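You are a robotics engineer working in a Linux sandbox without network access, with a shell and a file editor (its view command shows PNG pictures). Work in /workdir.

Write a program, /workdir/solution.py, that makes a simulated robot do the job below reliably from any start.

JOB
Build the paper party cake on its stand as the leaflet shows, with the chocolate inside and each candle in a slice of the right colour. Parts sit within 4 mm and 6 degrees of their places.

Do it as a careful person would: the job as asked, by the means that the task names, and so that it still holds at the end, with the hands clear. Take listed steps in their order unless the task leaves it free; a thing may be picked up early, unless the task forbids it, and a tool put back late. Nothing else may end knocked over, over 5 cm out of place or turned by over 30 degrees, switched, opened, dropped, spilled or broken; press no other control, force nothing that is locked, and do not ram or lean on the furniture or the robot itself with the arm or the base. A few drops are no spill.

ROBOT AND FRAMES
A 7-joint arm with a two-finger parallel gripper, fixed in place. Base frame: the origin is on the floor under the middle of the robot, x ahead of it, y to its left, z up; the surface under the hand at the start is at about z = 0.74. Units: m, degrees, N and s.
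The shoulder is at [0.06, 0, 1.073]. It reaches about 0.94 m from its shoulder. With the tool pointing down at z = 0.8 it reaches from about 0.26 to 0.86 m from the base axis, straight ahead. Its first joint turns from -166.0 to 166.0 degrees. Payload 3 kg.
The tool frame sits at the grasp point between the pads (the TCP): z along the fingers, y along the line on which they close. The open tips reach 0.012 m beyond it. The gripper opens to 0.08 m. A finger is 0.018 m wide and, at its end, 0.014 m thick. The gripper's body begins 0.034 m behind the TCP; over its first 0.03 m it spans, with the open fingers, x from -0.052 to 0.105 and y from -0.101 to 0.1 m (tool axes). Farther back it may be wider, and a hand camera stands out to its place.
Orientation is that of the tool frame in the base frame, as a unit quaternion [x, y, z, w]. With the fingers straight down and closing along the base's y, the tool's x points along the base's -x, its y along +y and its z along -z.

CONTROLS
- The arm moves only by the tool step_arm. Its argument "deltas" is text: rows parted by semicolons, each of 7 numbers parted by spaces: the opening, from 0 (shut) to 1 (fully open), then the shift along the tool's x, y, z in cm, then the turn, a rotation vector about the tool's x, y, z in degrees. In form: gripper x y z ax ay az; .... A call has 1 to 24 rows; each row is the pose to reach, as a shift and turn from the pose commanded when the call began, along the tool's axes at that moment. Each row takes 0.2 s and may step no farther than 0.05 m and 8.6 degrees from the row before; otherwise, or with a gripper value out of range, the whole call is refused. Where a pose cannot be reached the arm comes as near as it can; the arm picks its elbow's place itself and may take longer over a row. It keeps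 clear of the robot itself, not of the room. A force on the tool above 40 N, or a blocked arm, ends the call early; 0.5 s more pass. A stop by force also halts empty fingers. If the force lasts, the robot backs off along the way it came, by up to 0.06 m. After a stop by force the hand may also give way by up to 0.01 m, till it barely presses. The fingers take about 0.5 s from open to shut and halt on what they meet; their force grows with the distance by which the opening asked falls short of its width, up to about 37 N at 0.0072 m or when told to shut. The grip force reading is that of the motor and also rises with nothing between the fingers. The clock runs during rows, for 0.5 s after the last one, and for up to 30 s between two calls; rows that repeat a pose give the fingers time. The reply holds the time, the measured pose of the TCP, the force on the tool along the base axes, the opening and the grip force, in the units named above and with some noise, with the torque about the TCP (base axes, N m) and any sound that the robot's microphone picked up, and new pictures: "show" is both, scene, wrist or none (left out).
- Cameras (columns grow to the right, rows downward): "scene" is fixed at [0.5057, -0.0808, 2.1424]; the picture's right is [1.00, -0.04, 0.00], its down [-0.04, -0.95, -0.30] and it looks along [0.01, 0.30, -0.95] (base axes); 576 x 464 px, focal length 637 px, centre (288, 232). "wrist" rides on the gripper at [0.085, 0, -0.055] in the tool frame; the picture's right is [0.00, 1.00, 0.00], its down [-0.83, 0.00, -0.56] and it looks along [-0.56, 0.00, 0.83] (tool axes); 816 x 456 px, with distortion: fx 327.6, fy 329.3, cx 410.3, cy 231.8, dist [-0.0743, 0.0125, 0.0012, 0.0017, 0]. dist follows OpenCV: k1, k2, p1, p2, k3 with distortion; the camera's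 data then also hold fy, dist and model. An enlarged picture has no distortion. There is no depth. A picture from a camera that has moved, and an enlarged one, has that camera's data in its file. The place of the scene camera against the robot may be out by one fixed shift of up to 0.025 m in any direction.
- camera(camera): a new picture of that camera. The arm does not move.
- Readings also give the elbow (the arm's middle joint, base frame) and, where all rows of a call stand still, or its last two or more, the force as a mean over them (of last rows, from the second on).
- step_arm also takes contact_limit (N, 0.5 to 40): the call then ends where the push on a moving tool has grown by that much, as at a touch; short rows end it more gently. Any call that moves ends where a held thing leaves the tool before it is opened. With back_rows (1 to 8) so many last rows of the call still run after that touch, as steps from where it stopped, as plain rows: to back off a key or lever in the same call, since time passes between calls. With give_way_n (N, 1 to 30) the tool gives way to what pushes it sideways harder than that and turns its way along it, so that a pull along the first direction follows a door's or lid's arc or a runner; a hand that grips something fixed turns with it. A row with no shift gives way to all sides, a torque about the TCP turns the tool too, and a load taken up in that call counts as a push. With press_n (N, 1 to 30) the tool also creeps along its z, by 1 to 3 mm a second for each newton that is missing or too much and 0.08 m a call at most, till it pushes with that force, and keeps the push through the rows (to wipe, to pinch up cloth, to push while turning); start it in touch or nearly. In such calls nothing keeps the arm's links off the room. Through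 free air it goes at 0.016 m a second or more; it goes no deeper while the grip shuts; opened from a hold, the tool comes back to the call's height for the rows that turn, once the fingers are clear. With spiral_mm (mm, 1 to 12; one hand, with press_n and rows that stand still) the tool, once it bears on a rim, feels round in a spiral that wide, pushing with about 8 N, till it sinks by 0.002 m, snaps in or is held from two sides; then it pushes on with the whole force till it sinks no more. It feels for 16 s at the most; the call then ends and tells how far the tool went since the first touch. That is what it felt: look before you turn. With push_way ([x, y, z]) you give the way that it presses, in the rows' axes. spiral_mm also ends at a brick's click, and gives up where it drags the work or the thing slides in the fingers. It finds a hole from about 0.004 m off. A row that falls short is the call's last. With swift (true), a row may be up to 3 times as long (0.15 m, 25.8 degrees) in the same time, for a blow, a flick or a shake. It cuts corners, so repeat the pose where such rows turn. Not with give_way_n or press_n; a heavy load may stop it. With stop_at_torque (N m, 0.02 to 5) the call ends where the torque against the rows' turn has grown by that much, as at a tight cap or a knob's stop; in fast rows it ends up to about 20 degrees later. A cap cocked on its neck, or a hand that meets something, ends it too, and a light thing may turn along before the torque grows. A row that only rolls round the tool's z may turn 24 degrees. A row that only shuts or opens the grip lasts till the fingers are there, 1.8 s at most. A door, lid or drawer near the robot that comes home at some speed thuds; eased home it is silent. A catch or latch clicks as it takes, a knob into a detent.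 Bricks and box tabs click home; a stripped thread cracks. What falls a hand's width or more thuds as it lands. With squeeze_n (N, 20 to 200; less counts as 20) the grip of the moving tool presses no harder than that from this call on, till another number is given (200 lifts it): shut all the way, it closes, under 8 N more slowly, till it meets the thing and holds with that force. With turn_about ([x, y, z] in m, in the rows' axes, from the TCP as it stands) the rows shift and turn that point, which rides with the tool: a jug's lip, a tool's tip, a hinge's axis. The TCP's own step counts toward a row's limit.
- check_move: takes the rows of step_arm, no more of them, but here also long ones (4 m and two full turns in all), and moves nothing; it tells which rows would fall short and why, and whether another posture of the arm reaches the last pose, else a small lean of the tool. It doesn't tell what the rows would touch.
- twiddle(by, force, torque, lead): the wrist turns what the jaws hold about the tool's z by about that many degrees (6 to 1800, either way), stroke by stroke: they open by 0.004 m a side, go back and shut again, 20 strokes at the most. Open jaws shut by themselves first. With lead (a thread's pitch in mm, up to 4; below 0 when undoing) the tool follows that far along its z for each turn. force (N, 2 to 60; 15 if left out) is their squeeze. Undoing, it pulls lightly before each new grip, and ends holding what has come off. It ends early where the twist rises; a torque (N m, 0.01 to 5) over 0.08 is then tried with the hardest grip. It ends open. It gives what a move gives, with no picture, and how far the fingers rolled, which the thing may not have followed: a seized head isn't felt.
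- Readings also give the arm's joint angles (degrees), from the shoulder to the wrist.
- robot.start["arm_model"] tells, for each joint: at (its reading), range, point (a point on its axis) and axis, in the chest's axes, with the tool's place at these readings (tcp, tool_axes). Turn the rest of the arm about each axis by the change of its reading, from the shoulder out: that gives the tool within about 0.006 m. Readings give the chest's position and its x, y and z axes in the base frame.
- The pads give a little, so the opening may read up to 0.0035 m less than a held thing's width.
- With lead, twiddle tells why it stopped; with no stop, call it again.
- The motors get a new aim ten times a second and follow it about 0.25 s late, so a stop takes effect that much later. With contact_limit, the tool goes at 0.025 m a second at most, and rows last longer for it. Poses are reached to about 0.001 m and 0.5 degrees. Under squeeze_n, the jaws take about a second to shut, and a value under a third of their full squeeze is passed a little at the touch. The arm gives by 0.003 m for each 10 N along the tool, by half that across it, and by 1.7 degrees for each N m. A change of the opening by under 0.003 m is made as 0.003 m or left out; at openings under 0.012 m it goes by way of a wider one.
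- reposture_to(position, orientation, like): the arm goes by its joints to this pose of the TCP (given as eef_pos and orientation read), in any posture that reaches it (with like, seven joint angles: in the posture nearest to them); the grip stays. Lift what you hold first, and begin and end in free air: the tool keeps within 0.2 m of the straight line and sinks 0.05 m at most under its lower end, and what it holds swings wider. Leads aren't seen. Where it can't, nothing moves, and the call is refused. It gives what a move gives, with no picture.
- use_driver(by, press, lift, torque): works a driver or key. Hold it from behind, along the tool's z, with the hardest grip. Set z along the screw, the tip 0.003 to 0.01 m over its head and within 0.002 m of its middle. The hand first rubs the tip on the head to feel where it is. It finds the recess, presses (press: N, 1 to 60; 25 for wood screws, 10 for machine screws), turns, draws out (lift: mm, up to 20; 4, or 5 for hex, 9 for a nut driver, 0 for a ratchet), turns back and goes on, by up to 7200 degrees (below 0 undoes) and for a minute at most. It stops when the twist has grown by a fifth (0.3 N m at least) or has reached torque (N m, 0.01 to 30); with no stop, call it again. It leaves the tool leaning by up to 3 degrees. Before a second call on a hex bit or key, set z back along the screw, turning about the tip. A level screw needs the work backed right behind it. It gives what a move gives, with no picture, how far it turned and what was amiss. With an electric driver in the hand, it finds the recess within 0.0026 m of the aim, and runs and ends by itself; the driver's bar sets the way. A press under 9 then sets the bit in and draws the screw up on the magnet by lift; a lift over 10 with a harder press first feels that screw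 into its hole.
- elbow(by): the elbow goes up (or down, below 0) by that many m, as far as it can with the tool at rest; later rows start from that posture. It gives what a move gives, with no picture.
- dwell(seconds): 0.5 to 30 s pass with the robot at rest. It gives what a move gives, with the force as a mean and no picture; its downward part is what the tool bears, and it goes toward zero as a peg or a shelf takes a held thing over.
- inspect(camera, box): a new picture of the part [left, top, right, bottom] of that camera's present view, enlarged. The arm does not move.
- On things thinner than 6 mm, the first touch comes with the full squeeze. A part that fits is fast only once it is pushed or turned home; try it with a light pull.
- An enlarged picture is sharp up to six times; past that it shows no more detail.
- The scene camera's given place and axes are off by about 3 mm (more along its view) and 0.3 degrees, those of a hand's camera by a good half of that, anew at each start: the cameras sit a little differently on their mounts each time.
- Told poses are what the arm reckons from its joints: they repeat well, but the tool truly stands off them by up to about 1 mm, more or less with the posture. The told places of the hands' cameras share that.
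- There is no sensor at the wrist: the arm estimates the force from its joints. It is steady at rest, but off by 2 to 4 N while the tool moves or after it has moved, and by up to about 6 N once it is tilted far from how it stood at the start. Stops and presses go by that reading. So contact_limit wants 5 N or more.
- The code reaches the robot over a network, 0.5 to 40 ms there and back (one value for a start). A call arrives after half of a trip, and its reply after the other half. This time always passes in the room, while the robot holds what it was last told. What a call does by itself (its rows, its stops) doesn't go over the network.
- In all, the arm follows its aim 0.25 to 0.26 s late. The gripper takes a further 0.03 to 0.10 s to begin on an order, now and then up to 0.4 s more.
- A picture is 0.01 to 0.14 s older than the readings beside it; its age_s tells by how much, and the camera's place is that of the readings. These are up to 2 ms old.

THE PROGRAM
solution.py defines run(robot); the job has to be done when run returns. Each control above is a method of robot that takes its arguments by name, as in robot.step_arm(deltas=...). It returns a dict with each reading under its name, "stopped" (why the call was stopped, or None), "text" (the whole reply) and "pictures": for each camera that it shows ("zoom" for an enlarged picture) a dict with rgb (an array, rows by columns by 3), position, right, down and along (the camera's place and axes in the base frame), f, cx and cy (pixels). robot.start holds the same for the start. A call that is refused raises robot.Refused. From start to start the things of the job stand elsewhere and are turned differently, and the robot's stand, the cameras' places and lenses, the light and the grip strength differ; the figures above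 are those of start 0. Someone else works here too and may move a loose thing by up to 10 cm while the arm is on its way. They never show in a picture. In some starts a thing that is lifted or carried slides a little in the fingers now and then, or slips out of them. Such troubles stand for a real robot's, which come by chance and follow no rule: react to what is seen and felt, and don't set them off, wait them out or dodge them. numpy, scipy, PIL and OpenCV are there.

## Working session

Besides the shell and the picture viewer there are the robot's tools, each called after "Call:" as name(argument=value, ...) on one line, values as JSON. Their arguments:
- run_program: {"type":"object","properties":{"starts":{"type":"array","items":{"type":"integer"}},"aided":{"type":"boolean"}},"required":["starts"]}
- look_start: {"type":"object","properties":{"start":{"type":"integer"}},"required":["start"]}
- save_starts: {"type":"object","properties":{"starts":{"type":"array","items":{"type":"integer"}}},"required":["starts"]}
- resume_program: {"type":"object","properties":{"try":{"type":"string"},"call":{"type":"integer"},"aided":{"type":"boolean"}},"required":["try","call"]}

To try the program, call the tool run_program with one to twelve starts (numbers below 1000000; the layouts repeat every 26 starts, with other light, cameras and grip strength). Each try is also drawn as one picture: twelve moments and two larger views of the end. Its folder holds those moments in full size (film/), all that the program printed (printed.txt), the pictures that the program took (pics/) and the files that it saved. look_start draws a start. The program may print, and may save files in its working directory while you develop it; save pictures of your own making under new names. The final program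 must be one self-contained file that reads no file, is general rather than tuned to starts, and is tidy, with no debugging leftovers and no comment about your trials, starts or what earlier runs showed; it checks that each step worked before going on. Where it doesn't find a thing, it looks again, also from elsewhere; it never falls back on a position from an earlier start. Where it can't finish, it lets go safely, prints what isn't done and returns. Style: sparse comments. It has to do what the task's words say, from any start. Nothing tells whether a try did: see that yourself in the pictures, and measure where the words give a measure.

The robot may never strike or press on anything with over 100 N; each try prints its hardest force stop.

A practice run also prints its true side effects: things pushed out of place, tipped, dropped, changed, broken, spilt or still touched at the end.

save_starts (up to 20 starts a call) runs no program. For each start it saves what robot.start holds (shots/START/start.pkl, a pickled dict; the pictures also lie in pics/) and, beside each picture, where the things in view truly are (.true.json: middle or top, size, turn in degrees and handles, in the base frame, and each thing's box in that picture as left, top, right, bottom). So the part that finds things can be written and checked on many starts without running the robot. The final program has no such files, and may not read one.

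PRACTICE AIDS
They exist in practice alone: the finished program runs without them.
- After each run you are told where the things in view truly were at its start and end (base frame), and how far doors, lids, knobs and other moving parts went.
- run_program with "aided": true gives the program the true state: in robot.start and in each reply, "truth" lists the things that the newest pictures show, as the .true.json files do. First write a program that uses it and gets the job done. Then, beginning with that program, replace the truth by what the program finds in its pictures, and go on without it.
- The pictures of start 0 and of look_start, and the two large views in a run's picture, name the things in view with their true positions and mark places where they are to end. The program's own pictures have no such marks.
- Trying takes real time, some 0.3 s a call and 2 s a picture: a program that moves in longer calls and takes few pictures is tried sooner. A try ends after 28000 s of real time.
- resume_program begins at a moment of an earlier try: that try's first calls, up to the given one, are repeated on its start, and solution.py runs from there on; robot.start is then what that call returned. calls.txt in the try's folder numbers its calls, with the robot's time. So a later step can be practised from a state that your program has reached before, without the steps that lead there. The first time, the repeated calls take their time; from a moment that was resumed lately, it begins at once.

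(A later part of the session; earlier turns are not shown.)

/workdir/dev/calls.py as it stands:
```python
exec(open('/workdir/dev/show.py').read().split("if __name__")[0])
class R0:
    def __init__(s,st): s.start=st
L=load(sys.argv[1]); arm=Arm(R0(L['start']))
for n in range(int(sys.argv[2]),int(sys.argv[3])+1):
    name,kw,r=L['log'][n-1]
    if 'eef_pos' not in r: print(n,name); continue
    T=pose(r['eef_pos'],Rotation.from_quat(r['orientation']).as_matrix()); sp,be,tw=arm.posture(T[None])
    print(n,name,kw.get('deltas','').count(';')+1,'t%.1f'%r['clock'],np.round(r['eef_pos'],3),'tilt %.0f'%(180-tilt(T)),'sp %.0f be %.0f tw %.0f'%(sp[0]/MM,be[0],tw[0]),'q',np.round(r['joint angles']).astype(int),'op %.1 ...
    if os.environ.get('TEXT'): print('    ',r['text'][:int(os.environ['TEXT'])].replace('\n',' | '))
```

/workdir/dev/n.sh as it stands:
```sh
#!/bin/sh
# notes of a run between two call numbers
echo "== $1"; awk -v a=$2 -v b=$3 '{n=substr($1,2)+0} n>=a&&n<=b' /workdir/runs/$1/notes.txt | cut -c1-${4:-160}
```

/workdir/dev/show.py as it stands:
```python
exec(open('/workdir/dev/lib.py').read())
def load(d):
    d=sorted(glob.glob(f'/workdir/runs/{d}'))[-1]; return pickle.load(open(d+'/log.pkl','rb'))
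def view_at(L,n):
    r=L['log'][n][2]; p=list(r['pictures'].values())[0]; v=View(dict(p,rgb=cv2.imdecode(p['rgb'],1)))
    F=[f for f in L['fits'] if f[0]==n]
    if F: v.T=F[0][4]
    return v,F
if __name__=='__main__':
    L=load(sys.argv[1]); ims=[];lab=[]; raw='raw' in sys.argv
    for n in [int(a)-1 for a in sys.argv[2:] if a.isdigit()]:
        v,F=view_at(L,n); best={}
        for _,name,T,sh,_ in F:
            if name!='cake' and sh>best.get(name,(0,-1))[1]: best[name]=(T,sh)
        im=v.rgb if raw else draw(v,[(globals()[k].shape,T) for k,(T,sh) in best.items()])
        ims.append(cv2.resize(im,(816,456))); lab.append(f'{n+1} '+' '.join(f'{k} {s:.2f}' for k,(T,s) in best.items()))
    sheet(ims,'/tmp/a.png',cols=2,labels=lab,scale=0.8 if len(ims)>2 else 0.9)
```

```bash
cd /workdir && cat src/a_head.py src/d_parts.py src/e_arm.py
```

```text
"""Builds the paper party cake on its stand, step by step as the leaflet shows."""
import contextlib
import itertools
from collections import namedtuple

import cv2
import numpy as np
from numpy.linalg import inv, norm
from scipy import ndimage
from scipy.spatial import ConvexHull
from scipy.spatial.transform import Rotation

MM = 1e-3
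UP = np.array([0.0, 0.0, 1.0])


# ---------------------------------------------------------------- poses

def pose(p=(0, 0, 0), R=None):
    T = np.eye(4)
    T[:3, 3] = p
    if R is not None:
        T[:3, :3] = R
    return T


def turn(axis, degrees):
    c, s = np.cos(np.radians(degrees)), np.sin(np.radians(degrees))
    i, j = {'x': (1, 2), 'y': (2, 0), 'z': (0, 1)}[axis]
    T = np.eye(4)
    T[i, i], T[i, j], T[j, i], T[j, j] = c, -s, s, c
    return T


def apply(T, points):
    return np.asarray(points) @ T[:3, :3].T + T[:3, 3]


def shifted(T, by):
    return pose(T[:3, 3] + by, T[:3, :3])


def rotvec(R):
    return Rotation.from_matrix(R[:3, :3]).as_rotvec()


def rotmat(v):
    return cv2.Rodrigues(np.asarray(v, float))[0]


def difference(A, B):
    """The shift and the turn (base axes) that take A to B."""
    return np.r_[B[:3, 3] - A[:3, 3], rotvec(B @ inv(A))]


def nudged(T, step):
    return pose(T[:3, 3] + step[:3], rotmat(step[3:]) @ T[:3, :3])


def unit(v):
    return v / np.maximum(norm(v, axis=-1, keepdims=True), 1e-12)


def wrap(angle, period=360.0):
    return (angle + period / 2) % period - period / 2


def heading(v):
    return np.degrees(np.arctan2(v[1], v[0]))


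def flat(degrees):
    return np.array([np.cos(np.radians(degrees)), np.sin(np.radians(degrees)), 0.0])


def tilt(T):
    return np.degrees(np.arccos(np.clip(T[2, 2], -1, 1)))


def askew(T):
    """Whether none of its axes stands upright."""
    return np.abs(T[2, :3]).max() < np.cos(np.radians(4))


def level(T):
    """The nearest upright pose."""
    return pose(T[:3, 3]) @ turn('z', np.degrees(np.arctan2(T[1, 0] - T[0, 1], T[0, 0] + T[1, 1])))


def apart(A, B):
    return norm(A[:3, 3] - B[:3, 3])


# ---------------------------------------------------------------- the kit (mm)

def stand_shape():
    shape = Shape().circle(81, 6, 120, inside=1).circle(81, -4, 120, 0.5, inside=1)
    section = ((0, 4.5), (-1, 0), (1, 0), (-1, 2.5), (1, 2.5))
    rib = Shape().solid([(x, y, z) for x in (32, 77) for y, z in section])
    for y, z in section[:3]:
        rib.line((34, y, z), (72, y, z), 0.5, 2.7)
    for k in range(6):
        shape.join(rib, turn('z', 60 * k))
    return shape.drum((81, -4), (81, 0)).drum((81, -36), (81, 6), hides=False)


def slice_shape():
    """A wedge with its origin under the hole and x pointing outward."""
    corners = [(12.56, 36.56), (-29.5, 12.27), (-29.5, -12.27), (12.56, -36.56)]
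    shape = Shape().circle(3.7, 38, 24, inside=-1)
    for z, weight, inside in ((38, 1, 0), (0, 0.4, 0), (14.7, 0.4, 1), (20.1, 0.4, -1)):
        shape.circle(75.5, z, 36, weight, -53.5, 28.96, inside)
        for a, b in zip(corners, corners[1:]):
            shape.line((*a, z), (*b, z), weight, 2, inside)
    for a in corners:
        shape.line((*a, 0), (*a, 38), 0.5)
    arc = [75.5 * flat(a)[:2] - (53.5, 0) for a in np.linspace(-28.96, 28.96, 9)]
    return shape.solid([(*a, z) for a in arc + corners[1:3] for z in (0, 38)])


def box_shape():
    shape = Shape().circle(29, 44, 72).circle(25.9, 43, 72, inside=-1).cone(29, 9.5, 29, 44, 16)
    shape.circle(29, 9.5, 60, 0.5).circle(29, 15.9, 60, 0.5)
    return shape.drum((29, 9.5), (29, 42.5)).drum((23, 0), (23, 9.5)).drum((29, 42), (29, 44), hides=False)


def chocolate_shape(upturned=False):
    profile = [(r, 19.4 - z if upturned else z) for r, z in ((13.85, 0), (14.05, 11), (11.75, 14.75), (2.4, 19.4))]
    shape = Shape(smooth=True)
    for low, high, n in zip(profile, profile[1:], (10, 4, 5)):
        shape.cone(*low, *high, n)
    for r, z in profile:
        shape.circle(r, z, 48, 0.7)
    return shape.drum(*profile)


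def lid_shape():
    shape = Shape().circle(29, 14, 72).circle(29, 5.9, 72, 0.5).cone(29, 5.9, 29, 14, 4)
    shape.cone(3.46, 15, 3.46, 22.7, 6).circle(3.46, 15, 16, 0.5).circle(1.94, 24, 10, 0.3)
    return shape.drum((29, 5.9), (29, 14), (28, 15)).drum((3.46, 15), (3.46, 22.7), (1.94, 24)).drum((25, 0), (25, 6))


def top_shape():
    shape = Shape().circle(18, 24, 60).circle(3.8, 24, 24, inside=-1).circle(18, 0, 48, 0.5).cone(18, 0, 18, 24, 12)
    return shape.drum((18, 0), (18, 24))


def stick_shape(height):
    shape = Shape().cone(3.47, 1.3, 3.47, height, int(height / 2)).circle(3.47, 1.3, 24).circle(1.94, 0, 16)
    return shape.drum((1.94, 0), (3.47, 1.3), (3.47, height))


def candle_shape():
    shape = stick_shape(52.1).circle(3.47, 52.1, 16).cone(1, 52.6, 3, 56.7, 3).cone(3, 56.7, 0.4, 66, 6)
    return shape.drum((1, 52.1), (3, 56.7), (0.4, 66))


def star_shape():
    """The star lies in the plane of x and z."""
    shape = stick_shape(42)
    points = np.array([(8.53 if k % 2 else 19) * flat(90 + 36 * k)[[0, 2, 1]] + (0, 0, 50.2) for k in range(10)])
    half = np.array([0, 3.6, 0])
    shape.loop(points - half).loop(points + half)
    for k, point in enumerate(points):
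        shape.line(point - half, point + half, 0.5)
        if k % 2 == 0:
            shape.solid([p + h for p in (points[k - 1], point, points[k + 1], points.mean(0)) for h in (half, -half)])
    return shape


def holder_shape():
    square = np.array([(-1, -1, 0), (1, -1, 0), (1, 1, 0), (-1, 1, 0)])
    shape = Shape().loop(square * 11 + UP * 14, 0.5).loop(square * 11, 0.3)
    return shape.solid(cuboid((-11, 11), (-11, 11), (0, 14)))


def leaflet_shape():
    """An A3 board with its lower edge along x, leaning back toward y."""
    rise = flat(60)[[2, 0, 1]]
    left, right = np.array([(-210, 0, 8), (210, 0, 8)])
    shape = Shape().loop([left, right, right + rise * 297, left + rise * 297], step=6, inside=1)
    for low in range(0, 297, 9):
        face = [side + rise * up for side in (left, right) for up in (low, low + 9)]
        shape.solid(face + [(p[0], 170, 0) for p in face], hides=False)
    return shape


class Kind:
    """period: the turn after which it looks the same (0 if round)
    grips: middle (x, y), heading of the closing line, width
    tips: heights of the fingertips over its foot, the best first
    entry, rim: how far over its seat it first meets the cake, and how high the cake then stands round it
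    give: how far it is squashed by each newton of grip; housed: its shape with the holder in which it stands
    """

    def __init__(self, name, shape, period=0, grips=(), tips=(), entry=0, rim=0, give=0, housed=None):
        self.name, self.shape, self.period, self.grips, self.tips = name, shape, period, grips, tips
        self.entry, self.rim, self.give, self.housed = entry * MM, rim * MM, give * MM, housed
        self.height = shape.corners[:, 2].max()
        self.skin = np.vstack([skin_of(hull, 6 * MM) for hull in shape.hulls]) if grips else None

    def bottom(self, T):
        return apply(T, self.shape.corners)[:, 2].min()


STAND = Kind('stand', stand_shape(), 60)
HOLDER = Kind('holder', holder_shape(), 90)
LEAFLET = Kind('leaflet', leaflet_shape(), 360)
MAT = Kind('mat', Shape().solid(cuboid((-390, 390), (-215, 115), (-9, 0)), hides=False), 360)
OTHER_WORK = Kind('other work', Shape().solid(cuboid((490, 700), (-20, 400), (-9, 120)), hides=False), 360)
SLICE = Kind('slice', slice_shape(), 360, [(-3.75, 0, 0, 51.4), (-3.3, -9.1, 120, 63.3), (-3.3, 9.1, 60, 63.3)],
             (20, 28), 38, 6, 0.135)
BOX = Kind('round tier box', box_shape(), 0, [(0, 0, 0, 58)], (24, 34), 10, 10, 0.03)
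CHOCOLATE = Kind('chocolate', chocolate_shape(), 0, [(0, 0, 0, 28)], (6,), 31, 31)
LID = Kind('lid', lid_shape(), 0, [(0, 0, 0, 58)], (8.5, 10.5), 5.9, 5.9, 0.1)
TOP = Kind('top tier', top_shape(), 0, [(0, 0, 0, 36)], (7, 14), 9, 0, 0.045)
STAR = Kind('star', star_shape(), 180, [(0, 0, 90, 7.2)], (41,), 14, 14, 0, star_shape().join(HOLDER.shape))
CANDLE = Kind('candle', candle_shape(), 0, [(0, 0, 0, 7)], (32, 40), 14, 14, 0, candle_shape().join(HOLDER.shape))


def tilts(*degrees):
    return [turn('x', a) for a in degrees]


# how a part may look after a fall; the chocolate may go in either way up
FALLEN = {SLICE: [(SLICE.shape, [turn('y', a) @ turn('z', b) for a in (25, 90) for b in (0, 120, -120)])],
          BOX: [(BOX.shape, tilts(30, 58, 90))], LID: [(LID.shape, tilts(20, 40, 60))], TOP: [(TOP.shape, tilts(30, 60, 90))],
          CHOCOLATE: [(CHOCOLATE.shape, tilts(30, 60, 90)), (chocolate_shape(upturned=True), tilts(0, 26, 57))],
          STAR: [(STAR.shape, tilts(75, 90, 105))], CANDLE: [(CANDLE.shape, tilts(60, 75, 90, 105))]}

STEPS = ((SLICE, 'pink', 3), (SLICE, 'brown', 3), (BOX, 'teal', 1), (CHOCOLATE, 'gold', 1), (LID, 'white', 1),
         (TOP, 'pink', 1), (STAR, 'gold', 1), (CANDLE, 'blue', 3), (CANDLE, 'gold', 3))
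BAYS = dict(pink=(270, 30, 150), brown=(90, 210, 330))
BAY_RADIUS = 54.3 * MM
CANDLE_GOES_IN = dict(blue='pink', gold='brown')
STACK = {BOX: (STAND, 28), CHOCOLATE: (BOX, 13), LID: (BOX, 38.1), TOP: (LID, 15), STAR: (TOP, 10),
         CANDLE: (SLICE, 24)}
PLATE = 36 * MM  # the stand's floor over the mat
MAT_THICKNESS = 9 * MM
TABLE_HEIGHT = 0.74

# ranges of hue, saturation and value, and the size of a patch (mm)
COLOURS = dict(pink=((-35, 12), (0.2, 0.62), (0.3, 9), 36), brown=((5, 32), (0.45, 1), (0.08, 0.68), 50),
               teal=((140, 185), (0.36, 1), (0.42, 9), 50), gold=((36, 66), (0.62, 1), (0.2, 9), 14),
               white=((-60, 300), (0, 0.2), (0.7, 9), 50), blue=((190, 235), (0.4, 1), (0.12, 9), 14),
               pale=((62, 175), (0.04, 0.24), (0.6, 9), 150), mat=((130, 195), (0.14, 0.6), (0.12, 0.7), 0))
STAND_TINT = np.array([0.96, 1.07, 0.97])
MAT_VALUE = 0.45


def colour_masks(view, gains=1.0):
    """For each named colour, where the picture shows it; the mat sets the brightness."""
    rgb = cv2.GaussianBlur(view.rgb, (0, 0), 0.7) * gains / 255
    h, s, v = np.moveaxis(cv2.cvtColor(rgb.astype(np.float32), cv2.COLOR_RGB2HSV), 2, 0)
    h = (h + 60) % 360 - 60
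    mat = (h > 130) & (h < 195) & (s > 0.14) & (v > 0.15) & view.valid
    v = v * (MAT_VALUE / np.median(v[mat]) if mat.mean() > 0.02 else 1)
    return {name: np.all([view.valid] + [(c >= low) & (c <= high) for c, (low, high) in zip((h, s, v), ranges[:3])], 0)
            for name, ranges in COLOURS.items()}


def spots(view, mask, frame, reach, size, least):
    """Places on the frame's level, within reach (x, y), where the mask covers a patch of that size; best first."""
    x, y = (np.arange(-r, r, 2 * MM) for r in reach)
    grid = apply(frame, np.stack([*np.meshgrid(x, y), np.zeros((len(y), len(x)))], -1))
    cover = lookup(mask.astype(np.float32), view.project(grid), cv2.BORDER_CONSTANT)
    cover = cv2.GaussianBlur(cover, (0, 0), size / 7)
    peaks = (cover > least) & (cover == ndimage.maximum_filter(cover, int(size / 2) | 1))
    return list(grid[peaks][np.argsort(-cover[peaks])])


# ---------------------------------------------------------------- hand and arm

DOWN = pose(R=np.diag([-1.0, 1.0, -1.0]))  # fingers down, camera looking along x
WIDEST = 80 * MM
SQUEEZE = 20
LIGHTEST_GRIP, FIRMEST_GRIP = 2.4, 5.5
PINCH_GIVE = 0.3 * MM  # of jaws and paper together, for each newton
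TOUCH = 6
MOST_CALLS = 2500

FINGER = Shape().solid(cuboid((-9, 9), (0, 14), (-6, 12))).solid(
    [*cuboid((-9, 9), (2, 15), [-6]), *cuboid((-11, 11), (10, 26), (-24, -34))])
PALM = Shape().solid([*cuboid((-20, 20), (-98, 98), [-34]), *cuboid((-27, 27), (-102, 102), [-55]),
                      *cuboid((-33, 33), (-103, 103), [-100])]).solid(cuboid((-53, -20), (-15, 15), (-84, -41)))
FINGER_SKIN = np.vstack([skin_of(hull, step * MM) for hull, step in zip(FINGER.hulls, (3.5, 6))])
BODY_SKIN = np.vstack([skin_of(hull, 9 * MM) for hull in PALM.hulls] + [
    skin_of(cuboid(*sides), step) * MM for *sides, step in (
        ((70, 106), (-16, 16), (-82, -43), 9), ((30, 75), (-12, 12), (-105, -65), 12),
        ((-52, 52), (-90, 90), (-165, -100), 30), ((-55, 55), (-55, 55), (-290, -165), 40))])
WRIST_SKIN = skin_of(cuboid((-150, -30), (-80, 80), (-265, -150)), 18) * MM  # x points away from the forearm


class Setback(Exception):
    """A step went wrong and can be tried again."""


class Obstacle(Setback):
    """The hand met something where nothing was expected."""


class Stuck(Exception):
    """The job can't go on."""


def jaws(opening):
    return [turn('z', side) @ pose((0, opening / 2, 0)) for side in (0, 180)]


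def finger_skin(opening):
    return np.vstack([apply(jaw, FINGER_SKIN) for jaw in jaws(opening)])


class Arm:
    def __init__(self, robot):
        self.robot, self.state, self.calls = robot, robot.start, 0
        self.aim, self.grip, self.gripped = self.pose, 1.0, None
        self.lens = robot.start['pictures']['wrist']
        self.mount, self.fix = inv(self.pose) @ View(self.lens).T, np.eye(4)
        model = robot.start['arm_model']
        _, shoulder, _, elbow, wrist, _, _ = np.array(model['point'])
        self.shoulder = shoulder + robot.start['chest position']
        self.upper, self.fore = norm(elbow - shoulder), norm(wrist - elbow)
        self.kink = np.arccos(unit(wrist - elbow) @ model['axis'][4])
        self.length = (model['tcp'] - wrist) @ model['axis'][6]
        self.offset = np.sqrt(((model['tcp'] - wrist) ** 2).sum() - self.length ** 2)
        self.twist_middle, self.twist_span = np.mean(model['range'][6]), np.ptp(model['range'][6]) / 2

    @property
    def pose(self):
        return pose(self.state['eef_pos'], Rotation.from_quat(self.state['orientation']).as_matrix())

    @property
    def opening(self):
        return self.state['opening']

    @property
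    def holds(self):
        return self.gripped is not None and self.opening > self.gripped - 2.5 * MM and self.state['grip_force'] > 0.9

    def call(self, name, **arguments):
        self.calls += 1
        if self.calls > MOST_CALLS:
            raise Stuck('too many attempts')
        reply = getattr(self.robot, name)(**arguments)
        if 'eef_pos' in reply:
            self.state = reply
        return reply

    def posture(self, poses):
        """With the elbow up: the reach to spare (m), the wrist's bend, and its twist from the middle of its range."""
        z = poses[:, :3, 2]
        hub = poses[:, :3, 3] - self.length * z - self.shoulder
        forearm = unit(hub * (1, 1, 0)) - 0.4 * UP
        for _ in range(4):
            side = unit(forearm - z * (forearm * z).sum(1, keepdims=True))
            wrist = hub - self.offset * side
            far = norm(wrist, axis=1, keepdims=True)
            fold = np.arccos(np.clip((self.fore ** 2 + far ** 2 - self.upper ** 2) / (2 * self.fore * far), -1, 1))
            slope = np.arcsin(wrist[:, 2:] / far) - fold - self.kink
            forearm = unit(wrist * (1, 1, 0)) * np.cos(slope) + UP * np.sin(slope)
        twist = heading([-(side * poses[:, :3, 0]).sum(1), (side * poses[:, :3, 1]).sum(1)])
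        bend = np.degrees(np.arccos(np.clip((forearm * z).sum(1), -1, 1)))
        return self.upper + self.fore - far[:, 0], bend, wrap(twist - self.twist_middle)

    def strain(self, poses, slack=0.0):
        """A cost for each pose, infinite where the arm can't take it."""
        spare, bend, twist = self.posture(poses)
        play = self.twist_span - np.abs(twist)
        cost = np.clip(1 - spare / 0.025, 0, 1) * 3 + np.clip(1 - bend / 35, 0, 1) * 4 + np.clip(1 - play / 45, 0, 1) * 3
        cost += 4 * (spare < 0.005)
        able = (spare > 0.001 - 0.002 * slack) & (spare < 0.44) & (bend > 12 - 4 * slack) & (play > 16 - 8 * slack)
        return np.where(able, cost, np.inf)

    def unfold(self, T):
        """Place, lean and heading, the last counted the way that the wrist can turn."""
        axis = np.cross(-UP, T[:3, 2])
        lean = unit(axis) * np.arctan2(norm(axis), -T[2, 2])
        facing = heading(-rotmat(-lean) @ T[:3, 0])
        near = heading(T[:3, 3] - self.shoulder) - self.twist_middle - self.posture(T[None])[2][0]
        return np.r_[T[:3, 3], lean, np.radians(near + wrap(facing - near))]

    def between(self, A, B, step=0.03):
        a, b = self.unfold(A), self.unfold(B)
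        turned = np.degrees(norm(b[3:6] - a[3:6]) + abs(b[6] - a[6]))
        n = int(max(apart(A, B) / step, turned / 7)) + 1
        return [pose(c[:3], rotmat(c[3:6])) @ turn('z', np.degrees(c[6])) @ DOWN for c in np.linspace(a, b, n + 1)[1:]]

    def follow(self, path, **options):
        """Runs through the poses; returns why it was stopped, if it was."""
        mended = False
        while path:
            part = path[:20]
            rows = [(self.grip, *(100 * T[:3, 3]), *np.degrees(rotvec(T))) for T in inv(self.aim) @ np.array(part)]
            deltas = ';'.join(' '.join(f'{value:.4f}' for value in row) for row in rows)
            stopped = self.call('step_arm', deltas=deltas, squeeze_n=SQUEEZE, **options)['stopped']
            short = stopped or apart(part[-1], self.pose) > 5 * MM
            self.aim = self.pose if short else nudged(part[-1], 0.4 * difference(part[-1], self.pose))
            if self.gripped is not None and not self.holds:
                raise Setback('the part slipped out of the fingers')
            if not short:
                path = path[20:]
            elif 'left the tool' in str(stopped):  # a light grip may be taken for a lost one
                k = max(int(np.argmin([norm(difference(self.aim, T) * (1, 1, 1, 0.2, 0.2, 0.2)) for T in part])), 1)
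                path = self.between(self.aim, path[k]) + path[k + 1:] if k < len(path) else []
            elif stopped or mended or norm(self.state['force']) > TOUCH or apart(part[-1], self.pose) > 15 * MM:
                return stopped or 'fell short'
            else:
                mended, path = True, self.between(self.aim, part[-1]) + path[20:]
        return None

    def move(self, T, step=0.02, **options):
        return self.follow(self.between(self.aim, T, step) + [T], **options)

    def open_to(self, width):
        self.grip, self.gripped = float(np.clip(width / WIDEST, 0, 1)), None
        self.follow([self.aim] * 2)

    def pinch(self, width):
        """Grips a paper part lightly. The jaws crush what stands a millimetre in their way, so the touch is
        left to their shortest stroke, which runs a little past the opening asked."""
        least, more = width + 1.3 * MM, 0.5 * MM
        for _ in range(9):
            self.open_to(least + more + 4 * MM)
            self.open_to(least + more)
            start = self.opening
            if start < least:
                more += 0.3 * MM
                continue
            for stroke in (2.05 * MM, 2.4 * MM):
                if self.opening > start - 0.8 * MM and self.state['grip_force'] < 1:
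                    self.open_to(start - stroke)
            if self.state['grip_force'] > LIGHTEST_GRIP:
                self.gripped = self.opening
                return
            least, more = start - (FIRMEST_GRIP - self.state['grip_force']) * PINCH_GIVE, 0.5 * MM

    def clasp(self, width):
        """Grips a firm part with the least steady squeeze."""
        self.open_to(0)
        if width - 4 * MM < self.opening < width + 2 * MM:
            self.gripped = self.opening

    def raise_elbow(self):
        across = np.cross(UP, unit((self.pose[:3, 3] - self.length * self.pose[:3, 2] - self.shoulder) * (1, 1, 0)))
        if abs((self.state['elbow'] - self.shoulder) @ across) > 0.06:
            self.call('elbow', by=0.2)
            self.aim = self.pose

    def look(self, points=None):
        """A picture of the hand's camera, enlarged about the points if any are given."""
        size = np.array(self.lens['rgb'].shape[1::-1])
        share = 1.0
        if points is not None:
            c = apply(inv(self.pose @ self.mount @ self.fix), points)
            xy = np.clip(c[:, :2] / np.maximum(c[:, 2:], 0.02), -1.5, 1.5)
            xy = xy * np.polyval([*self.lens['dist'][1::-1], 1], (xy ** 2).sum(1, keepdims=True))
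            pixels = np.clip(xy * (self.lens['f'], self.lens['fy']) + (self.lens['cx'], self.lens['cy']), 0, size)
            share = max((np.ptp(pixels, axis=0) / size).max() + 0.04, 1 / 6)
        if share < 0.9:
            half = share * size / 2
            middle = np.clip((pixels.min(0) + pixels.max(0)) / 2, half, size - half)
            box = [int(value) for value in (*(middle - half), *(middle + half))]
            view = View(self.call('inspect', camera='wrist', box=box)['pictures']['zoom'])
        else:
            view = View(self.call('camera', camera='wrist')['pictures']['wrist'])
        view.tool = pose(self.pose[:3, 3], (view.T @ inv(self.mount))[:3, :3])
        view.T = view.tool @ self.mount @ self.fix
        solids = PALM.solids_at(view.tool) + [s for jaw in jaws(self.opening) for s in FINGER.solids_at(view.tool @ jaw)]
        view.hand = [planes - (0, 0, 0, 1.2 * MM) for planes in solids]
        return view

    def facing(self, point, distance, bearing, slope):
        """The tool's pose from which the camera looks at the point, down by slope degrees."""
        T = turn('z', bearing) @ DOWN @ turn('y', slope - np.degrees(np.arcsin(self.mount[2, 2])))
        camera = T @ self.mount
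        return shifted(T, point - camera[:3, 2] * distance - camera[:3, 3])


class Relief:
    """The heights of all that stands on the table, widened by four margins."""
    TIGHT, FAIR, WIDE, AMPLE = range(4)
    CORNER = np.array([-0.7, -0.45, 0.0])

    def __init__(self, mat, hulls):
        self.frame = shifted(inv(mat), -self.CORNER)
        heights = np.full((1000, 1400), -MAT_THICKNESS, np.float32)
        for hull in sorted((apply(self.frame, hull) for hull in hulls), key=lambda hull: hull[:, 2].max()):
            outline = cv2.convexHull((hull[:, :2] / MM * 16).astype(np.int32))
            cv2.fillConvexPoly(heights, outline, float(hull[:, 2].max()), shift=4)
        self.maps = []
        for size in (3, 7, 11, 21):
            heights = cv2.dilate(heights, cv2.getStructuringElement(cv2.MORPH_ELLIPSE, (size, size)))
            self.maps.append(heights)

    def room(self, poses, points):
        """For each margin and pose, the least height of the points over the relief."""
        M = (self.frame @ poses).astype(np.float32)
        x, y, z = np.moveaxis(M[:, :3, :3] @ points.T.astype(np.float32) + M[:, :3, 3:], 1, 0)
        cells = np.clip(y / MM + 0.5, 0, 999).astype(int) * 1400 + np.clip(x / MM + 0.5, 0, 1399).astype(int)
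        return np.array([(z - heights.take(cells)).min(1) for heights in self.maps])
```

```bash
cd /workdir && ls runs | grep 035; sh dev/n.sh 035_start112 225 330 200
```

```text
035_start112
035_start113
035_start114
035_start115
035_start116
035_start117
035_start118
035_start119
035_start120
035_start121
035_start122
035_start123
== 035_start112
[225]  sight [ 0.3 -0.2  0.2] [0. 0. 0.] [0.9]
[231]  pinch None tries 2 57.0/3.2N
[235]  held [-0.  -0.6 -0. ] [-0.1  0.1 -0. ] [0.92, 0.92] open 57.0/2.7
[235]  cake [ 0.1  0.2 -0. ] [0. 0. 0.] [ 0.1  0.3 -0.1] [ 0.1 -0.   0. ] [0.87, 0.84]
[236] step 8 stop: None F [ 1.1 -0.6  1.1] z 0.8800 open 57.0 
[237]  held [-0.1 -0.   0. ] [-0.  -0.1  0. ] [0.91, 0.91] open 57.0/2.7
[237]  cake [ 0.1  0.  -0.1] [ 0.  0. -0.] [ 0.1 -0.  -0.2] [ 0.1 -0.  -0. ] [0.85, 0.74]
[238] step 8 stop: None F [-0.5 -2.4 -0.1] z 0.8801 open 57.0 
[239]  held [-0.  0. -0.] [-0. -0.  0.] [0.93, 0.93] open 57.0/2.7
[239]  cake [-0.1 -0.  -0.1] [0. 0. 0.] [-0.   0.  -0.1] [ 0.1 -0.   0. ] [0.84, 0.72]
[240] step 6 stop: None F [-0.6 -0.2  2.7] z 0.8710 open 57.0 
[241]  held [ 0.1  0.  -0.2] [-0.1 -0.   0. ] [0.91, 0.91] open 57.0/3.1
[241]  cake [-0.1  0.   0.1] [0. 0. 0.]  [0.82]
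[241]  left 0.0
[244]  cake [ 0.  -0.1 -0. ] [0. 0. 0.]  [0.89]
[244]  SITS teal round tier box True [0.1 0.3 0.1] tilt 0.1 yaw -0.0 [0.88, 0.89]
[244]  SITS teal round tier box True [0.1 0.3 0.1] tilt 0.1 yaw -0.0 []
[244] CHOOSE pink top tier cost 6.0 pitch 10 w 36 tip 7.0 r 0.87
[248]  sight [ 0.4 -0.1 -0.1] [ 0.   0.2 -0. ] [0.94]
[250] step 6 stop: None F [-0.7 -2.6  1. ] z 0.7682 open 46.2 
[251]  sight [-0.2 -0.1 -0.1] [-0.  -0.1 -0. ] [0.92]
[257]  pinch None tries 2 35.5/3.8N
[261]  held [-0.   0.5  0.2] [-0.2 -0.3 -0.1] [0.93, 0.93] open 35.5/4.1
[261]  cake [-0.1 -0.2  0.2] [ 0.   0.  -0.1] [ 0.  -0.2  0.2] [-0.  -0.  -0.1] [0.85, 0.79]
[262] step 8 stop: None F [-0.5 -1.2  2. ] z 0.8980 open 35.5 
[263]  held [-0.1 -0.   0. ] [ 0. -0.  0.] [0.96, 0.96] open 35.5/3.2
[263]  cake [ 0.   0.3 -0.1] [ 0.  0. -0.] [ 0.   0.3 -0.1] [-0.  0. -0.] [0.86, 0.8]
[264] step 6 stop: None F [ 0.8 -2.2  2.6] z 0.8855 open 35.5 
[265]  held [ 0.  0. -0.] [-0.1 -0.2 -0.1] [0.96, 0.97] open 35.5/4.2
[265]  cake [-0.1  0.  -0.2] [0. 0. 0.]  [0.86]
[265]  left 0.1
[268]  cake [-0.  -0.2  0.1] [ 0.  0. -0.]  [0.88]
[268]  SITS white lid True [ 0.2  0.2 -0.1] tilt 0.0 yaw 0.0 [0.94, 0.93]
[268]  SITS white lid True [ 0.2  0.2 -0.1] tilt 0.0 yaw 0.0 []
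[268] CHOOSE gold star cost 0.4 pitch 0 w 7 tip 41.0 r 0.80
[271]  sight [ 0.2 -0.3  0.4] [ 0.2  0.5 -0.2] [0.89]
[273] step 6 stop: None F [-0.2 -1.   1.2] z 0.8020 open 17.5 
[274]  sight [-0.2 -0.   0.2] [ 0.2  0.2 -0. ] [0.87]
[278]  held [ 0.1 -0.4 10.3] [ 0.1 -0.1 -0.1] [0.41, '..', 0.85] open 7.3/23.4
[278]  cake [-0.1  0.4  0.1] [ 0.  0. -0.] [-0.1  0.4  0.1] [ 0. -0. -0.] [0.56, 0.07]
[279] step 8 stop: None F [ 0.4 -2.   0.5] z 0.9589 open 7.3 
[280]  held [ 0.2  0.  -0.3] [-0.  -0.2 -0.1] [0.88, 0.86] open 7.3/23.0
[280]  cake [ 0.1  0.2 -0. ] [0. 0. 0.] [ 0.1  0.2 -0. ] [-0. -0.  0.] [0.53, 0.12]
[281] step 8 stop: None F [-0.6 -2.2 -0.1] z 0.9587 open 7.3 
[282]  held [ 0.  -0.   0.1] [ 0.1  0.3 -0.2] [0.84, 0.83] open 7.3/23.3
[282]  cake [-0.  -0.3  0.2] [ 0.  0. -0.] [-0.  -0.3  0.2] [ 0. -0. -0.] [0.52, 0.12]
[283] step 6 stop: None F [ 0.7 -4.   5.1] z 0.9401 open 7.3 
[284]  held [0.9 0.1 0.1] [-0.2  1.1  0.4] [0.88, 0.88] open 7.3/23.0
[284]  cake [0. 0. 0.] [0. 0. 0.]  [0.35]
[284]  left 1.4
[285] PRINT Trying again: the gold star did not go home.
[287]  held [-0.8  0.  -0.2] [ 0.1 -1.3 -0.4] [0.86, 0.85] open 7.3/22.9
[287]  cake [-0.1  0.2 -0.1] [0. 0. 0.] [-0.1  0.2 -0.1] [-0. -0.  0.] [0.54, 0.28]
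[288] step 8 stop: None F [-0.3 -2.5  1.6] z 0.9579 open 7.3 
[289]  held [ 0.3 -0.1 -0.4] [-0.1 -0.   0.5] [0.88, 0.79] open 7.3/22.7
[289]  cake [-0.  -0.   0.1] [0. 0. 0.] [-0.  -0.   0.1] [ 0. -0.  0.] [0.52, 0.27]
[290] step 6 stop: in row 4: F [ 1.9 -0.9  3.9] z 0.9532 open 7.3 
[291]  held [ 0.7 -0.   0.3] [ 0.   1.3 -0.1] [0.88, 0.9] open 7.3/22.8
[291]  cake [-0.2  0.4  0.9] [ 0.   0.  -0.1]  [0.42]
[291]  left 14.0
[292] PRINT Trying again: the gold star did not go home.
[294]  held [-1.3  0.1  0.3] [ 0.  -1.1 -0.5] [0.85, 0.85] open 7.3/22.5
[294]  cake [ 0.3 -0.3 -0.6] [0.  0.  0.1] [ 0.3 -0.3 -0.6] [-0.  -0.   0.1] [0.54, 0.27]
[295] step 8 stop: None F [-0.5 -1.9  0.7] z 0.9588 open 7.3 
[296]  held [ 0.5 -0.1 -0.4] [ 0.1 -0.2  0.3] [0.86, 0.86] open 7.3/22.4
[296]  cake [-0.1 -0.  -0.5] [ 0.  0. -0.] [-0.1 -0.  -0.5] [ 0.  0. -0.] [0.52, 0.26]
[297] step 8 stop: None F [-0.5 -1.2  1.5] z 0.9585 open 7.3 
[298]  held [-0.  -0.   0.1] [-0.   0.1  0. ] [0.88, 0.81] open 7.3/23.2
[298]  cake [ 0.2 -0.2  0.2] [0. 0. 0.] [ 0.2 -0.2  0.2] [ 0. -0.  0.] [0.52, 0.3]
[299] step 8 stop: None F [-1.6 -1.2  0.9] z 0.9589 open 7.3 
[300]  held [ 0.2  0.  -0.3] [-0.   0.3  0.1] [0.85, 0.77] open 7.3/22.8
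[300]  cake [ 0.1  0.  -0. ] [ 0.  0. -0.] [ 0.1  0.  -0. ] [ 0. -0. -0.] [0.52, 0.3]
[301] step 6 stop: in row 4: F [-2.5 -1.2  3.3] z 0.9533 open 7.3 
[302]  held [0.6 0.1 0.3] [-0.1  0.9 -0.1] [0.88, 0.89] open 7.3/22.8
[302]  cake [0.  0.4 1. ] [0. 0. 0.]  [0.43]
[303] step 10 stop: in row 4: F [-0.3 -0.9  4.4] z 0.9532 open 7.3 
[304]  held [-0.1  0.1  0.1] [-0.1  0.   0. ] [0.87, 0.89] open 7.3/22.9
[304]  cake [ 0.1 -0.1  0.1] [ 0.   0.  -0.1]  [0.42]
[304]  left 13.5
[305] PRINT Trying again: the gold star did not go home.
[307] step 6 stop: None F [-0.5 -1.1  0.6] z 0.8122 open 7.3 
```

```bash
cd /workdir && export OMP_NUM_THREADS=1 && python3 dev/show.py 035_start112 274 278 282 284 289 291 && python3 dev/calls.py 035_start112 272 292 | cut -c1-220; ls runs/035_start112; cat runs/035_start112/printed.txt | tail -40
```

```text
272 step_arm 2 t338.7 [0.768 0.209 0.84 ] tilt 0 sp 68 be 53 tw -74 q [  13   50    4   77   -4   53 -117] op 17.5/0.0 F [-0.5 -0.8  1.7]  
273 step_arm 3 t340.9 [0.768 0.208 0.802] tilt 0 sp 66 be 50 tw -74 q [  13   54    4   76   -4   50 -117] op 17.5/0.2 F [-0.2 -1.   1.2]  
274 inspect
275 step_arm 2 t342.7 [0.768 0.208 0.802] tilt 0 sp 66 be 50 tw -74 q [  13   54    4   76   -4   50 -117] op 7.3/22.3 F [-0.2 -1.1  1.2]  
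276 step_arm 5 t344.2 [0.768 0.208 0.822] tilt 0 sp 68 be 51 tw -74 q [  13   52    4   77   -4   52 -117] op 7.3/22.3 F [ 0.  -0.2  0.7]  
277 step_arm 18 t348.4 [0.553 0.438 0.958] tilt 0 sp 140 be 54 tw -48 q [ 33  26  10 100  -5  54 -90] op 7.3/23.4 F [ 0.4 -2.5  0.3]  
278 inspect
279 step_arm 4 t350.1 [0.552 0.439 0.959] tilt 0 sp 141 be 54 tw -48 q [ 33  26  10 100  -5  54 -90] op 7.3/23.0 F [ 0.4 -2.   0.5]  
280 inspect
281 step_arm 4 t351.7 [0.552 0.44  0.959] tilt 1 sp 140 be 55 tw -47 q [ 34  26   9 100  -6  55 -89] op 7.3/23.3 F [-0.6 -2.2 -0.1]  
282 inspect
283 step_arm 6 t353.6 [0.553 0.439 0.94 ] tilt 1 sp 142 be 52 tw -47 q [ 34  28   9 100  -7  53 -89] op 7.3/23.0 F [ 0.7 -4.   5.1]  
284 inspect
285 step_arm 3 t354.9 [0.552 0.44  0.96 ] tilt 1 sp 139 be 55 tw -49 q [ 33  26  10 100  -5  55 -90] op 7.3/22.6 F [-0.8 -2.1  2.2]  
286 step_arm 6 t356.6 [0.552 0.44  0.967] tilt 1 sp 137 be 56 tw -49 q [ 33  26  10  99  -4  56 -90] op 7.3/22.9 F [ 0.  -2.3  1.4]  
287 inspect
288 step_arm 4 t358.2 [0.552 0.44  0.958] tilt 1 sp 140 be 54 tw -47 q [ 33  26  10 100  -6  55 -89] op 7.3/22.7 F [-0.3 -2.5  1.6]  
289 inspect
290 step_arm 6 t359.7 [0.552 0.441 0.953] tilt 1 sp 141 be 54 tw -47 q [ 33  26  10 100  -6  54 -89] op 7.3/22.8 F [ 1.9 -0.9  3.9] stopped in row 4: the force on the tool changed by as much a 
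291 inspect
292 step_arm 1 t360.5 [0.551 0.44  0.961] tilt 0 sp 140 be 55 tw -49 q [ 32  26  10 100  -5  55 -90] op 7.3/22.9 F [-0.3 -2.3  0.1]  
calls.txt
film
film.png
log.pkl
notes.txt
pics
printed.txt
solution.py
world.pkl
[285] Trying again: the gold star did not go home.
[292] Trying again: the gold star did not go home.
[305] Trying again: the gold star did not go home.
[350] Trying again: the gold star was not found.
[391] Trying again: the gold star was not found.
[431] Trying again: the gold star was not found.
[471] Trying again: the gold star was not found.
[471] Stopped: the gold star was not found.
calls 471 cpu 81 clock 604.2
```

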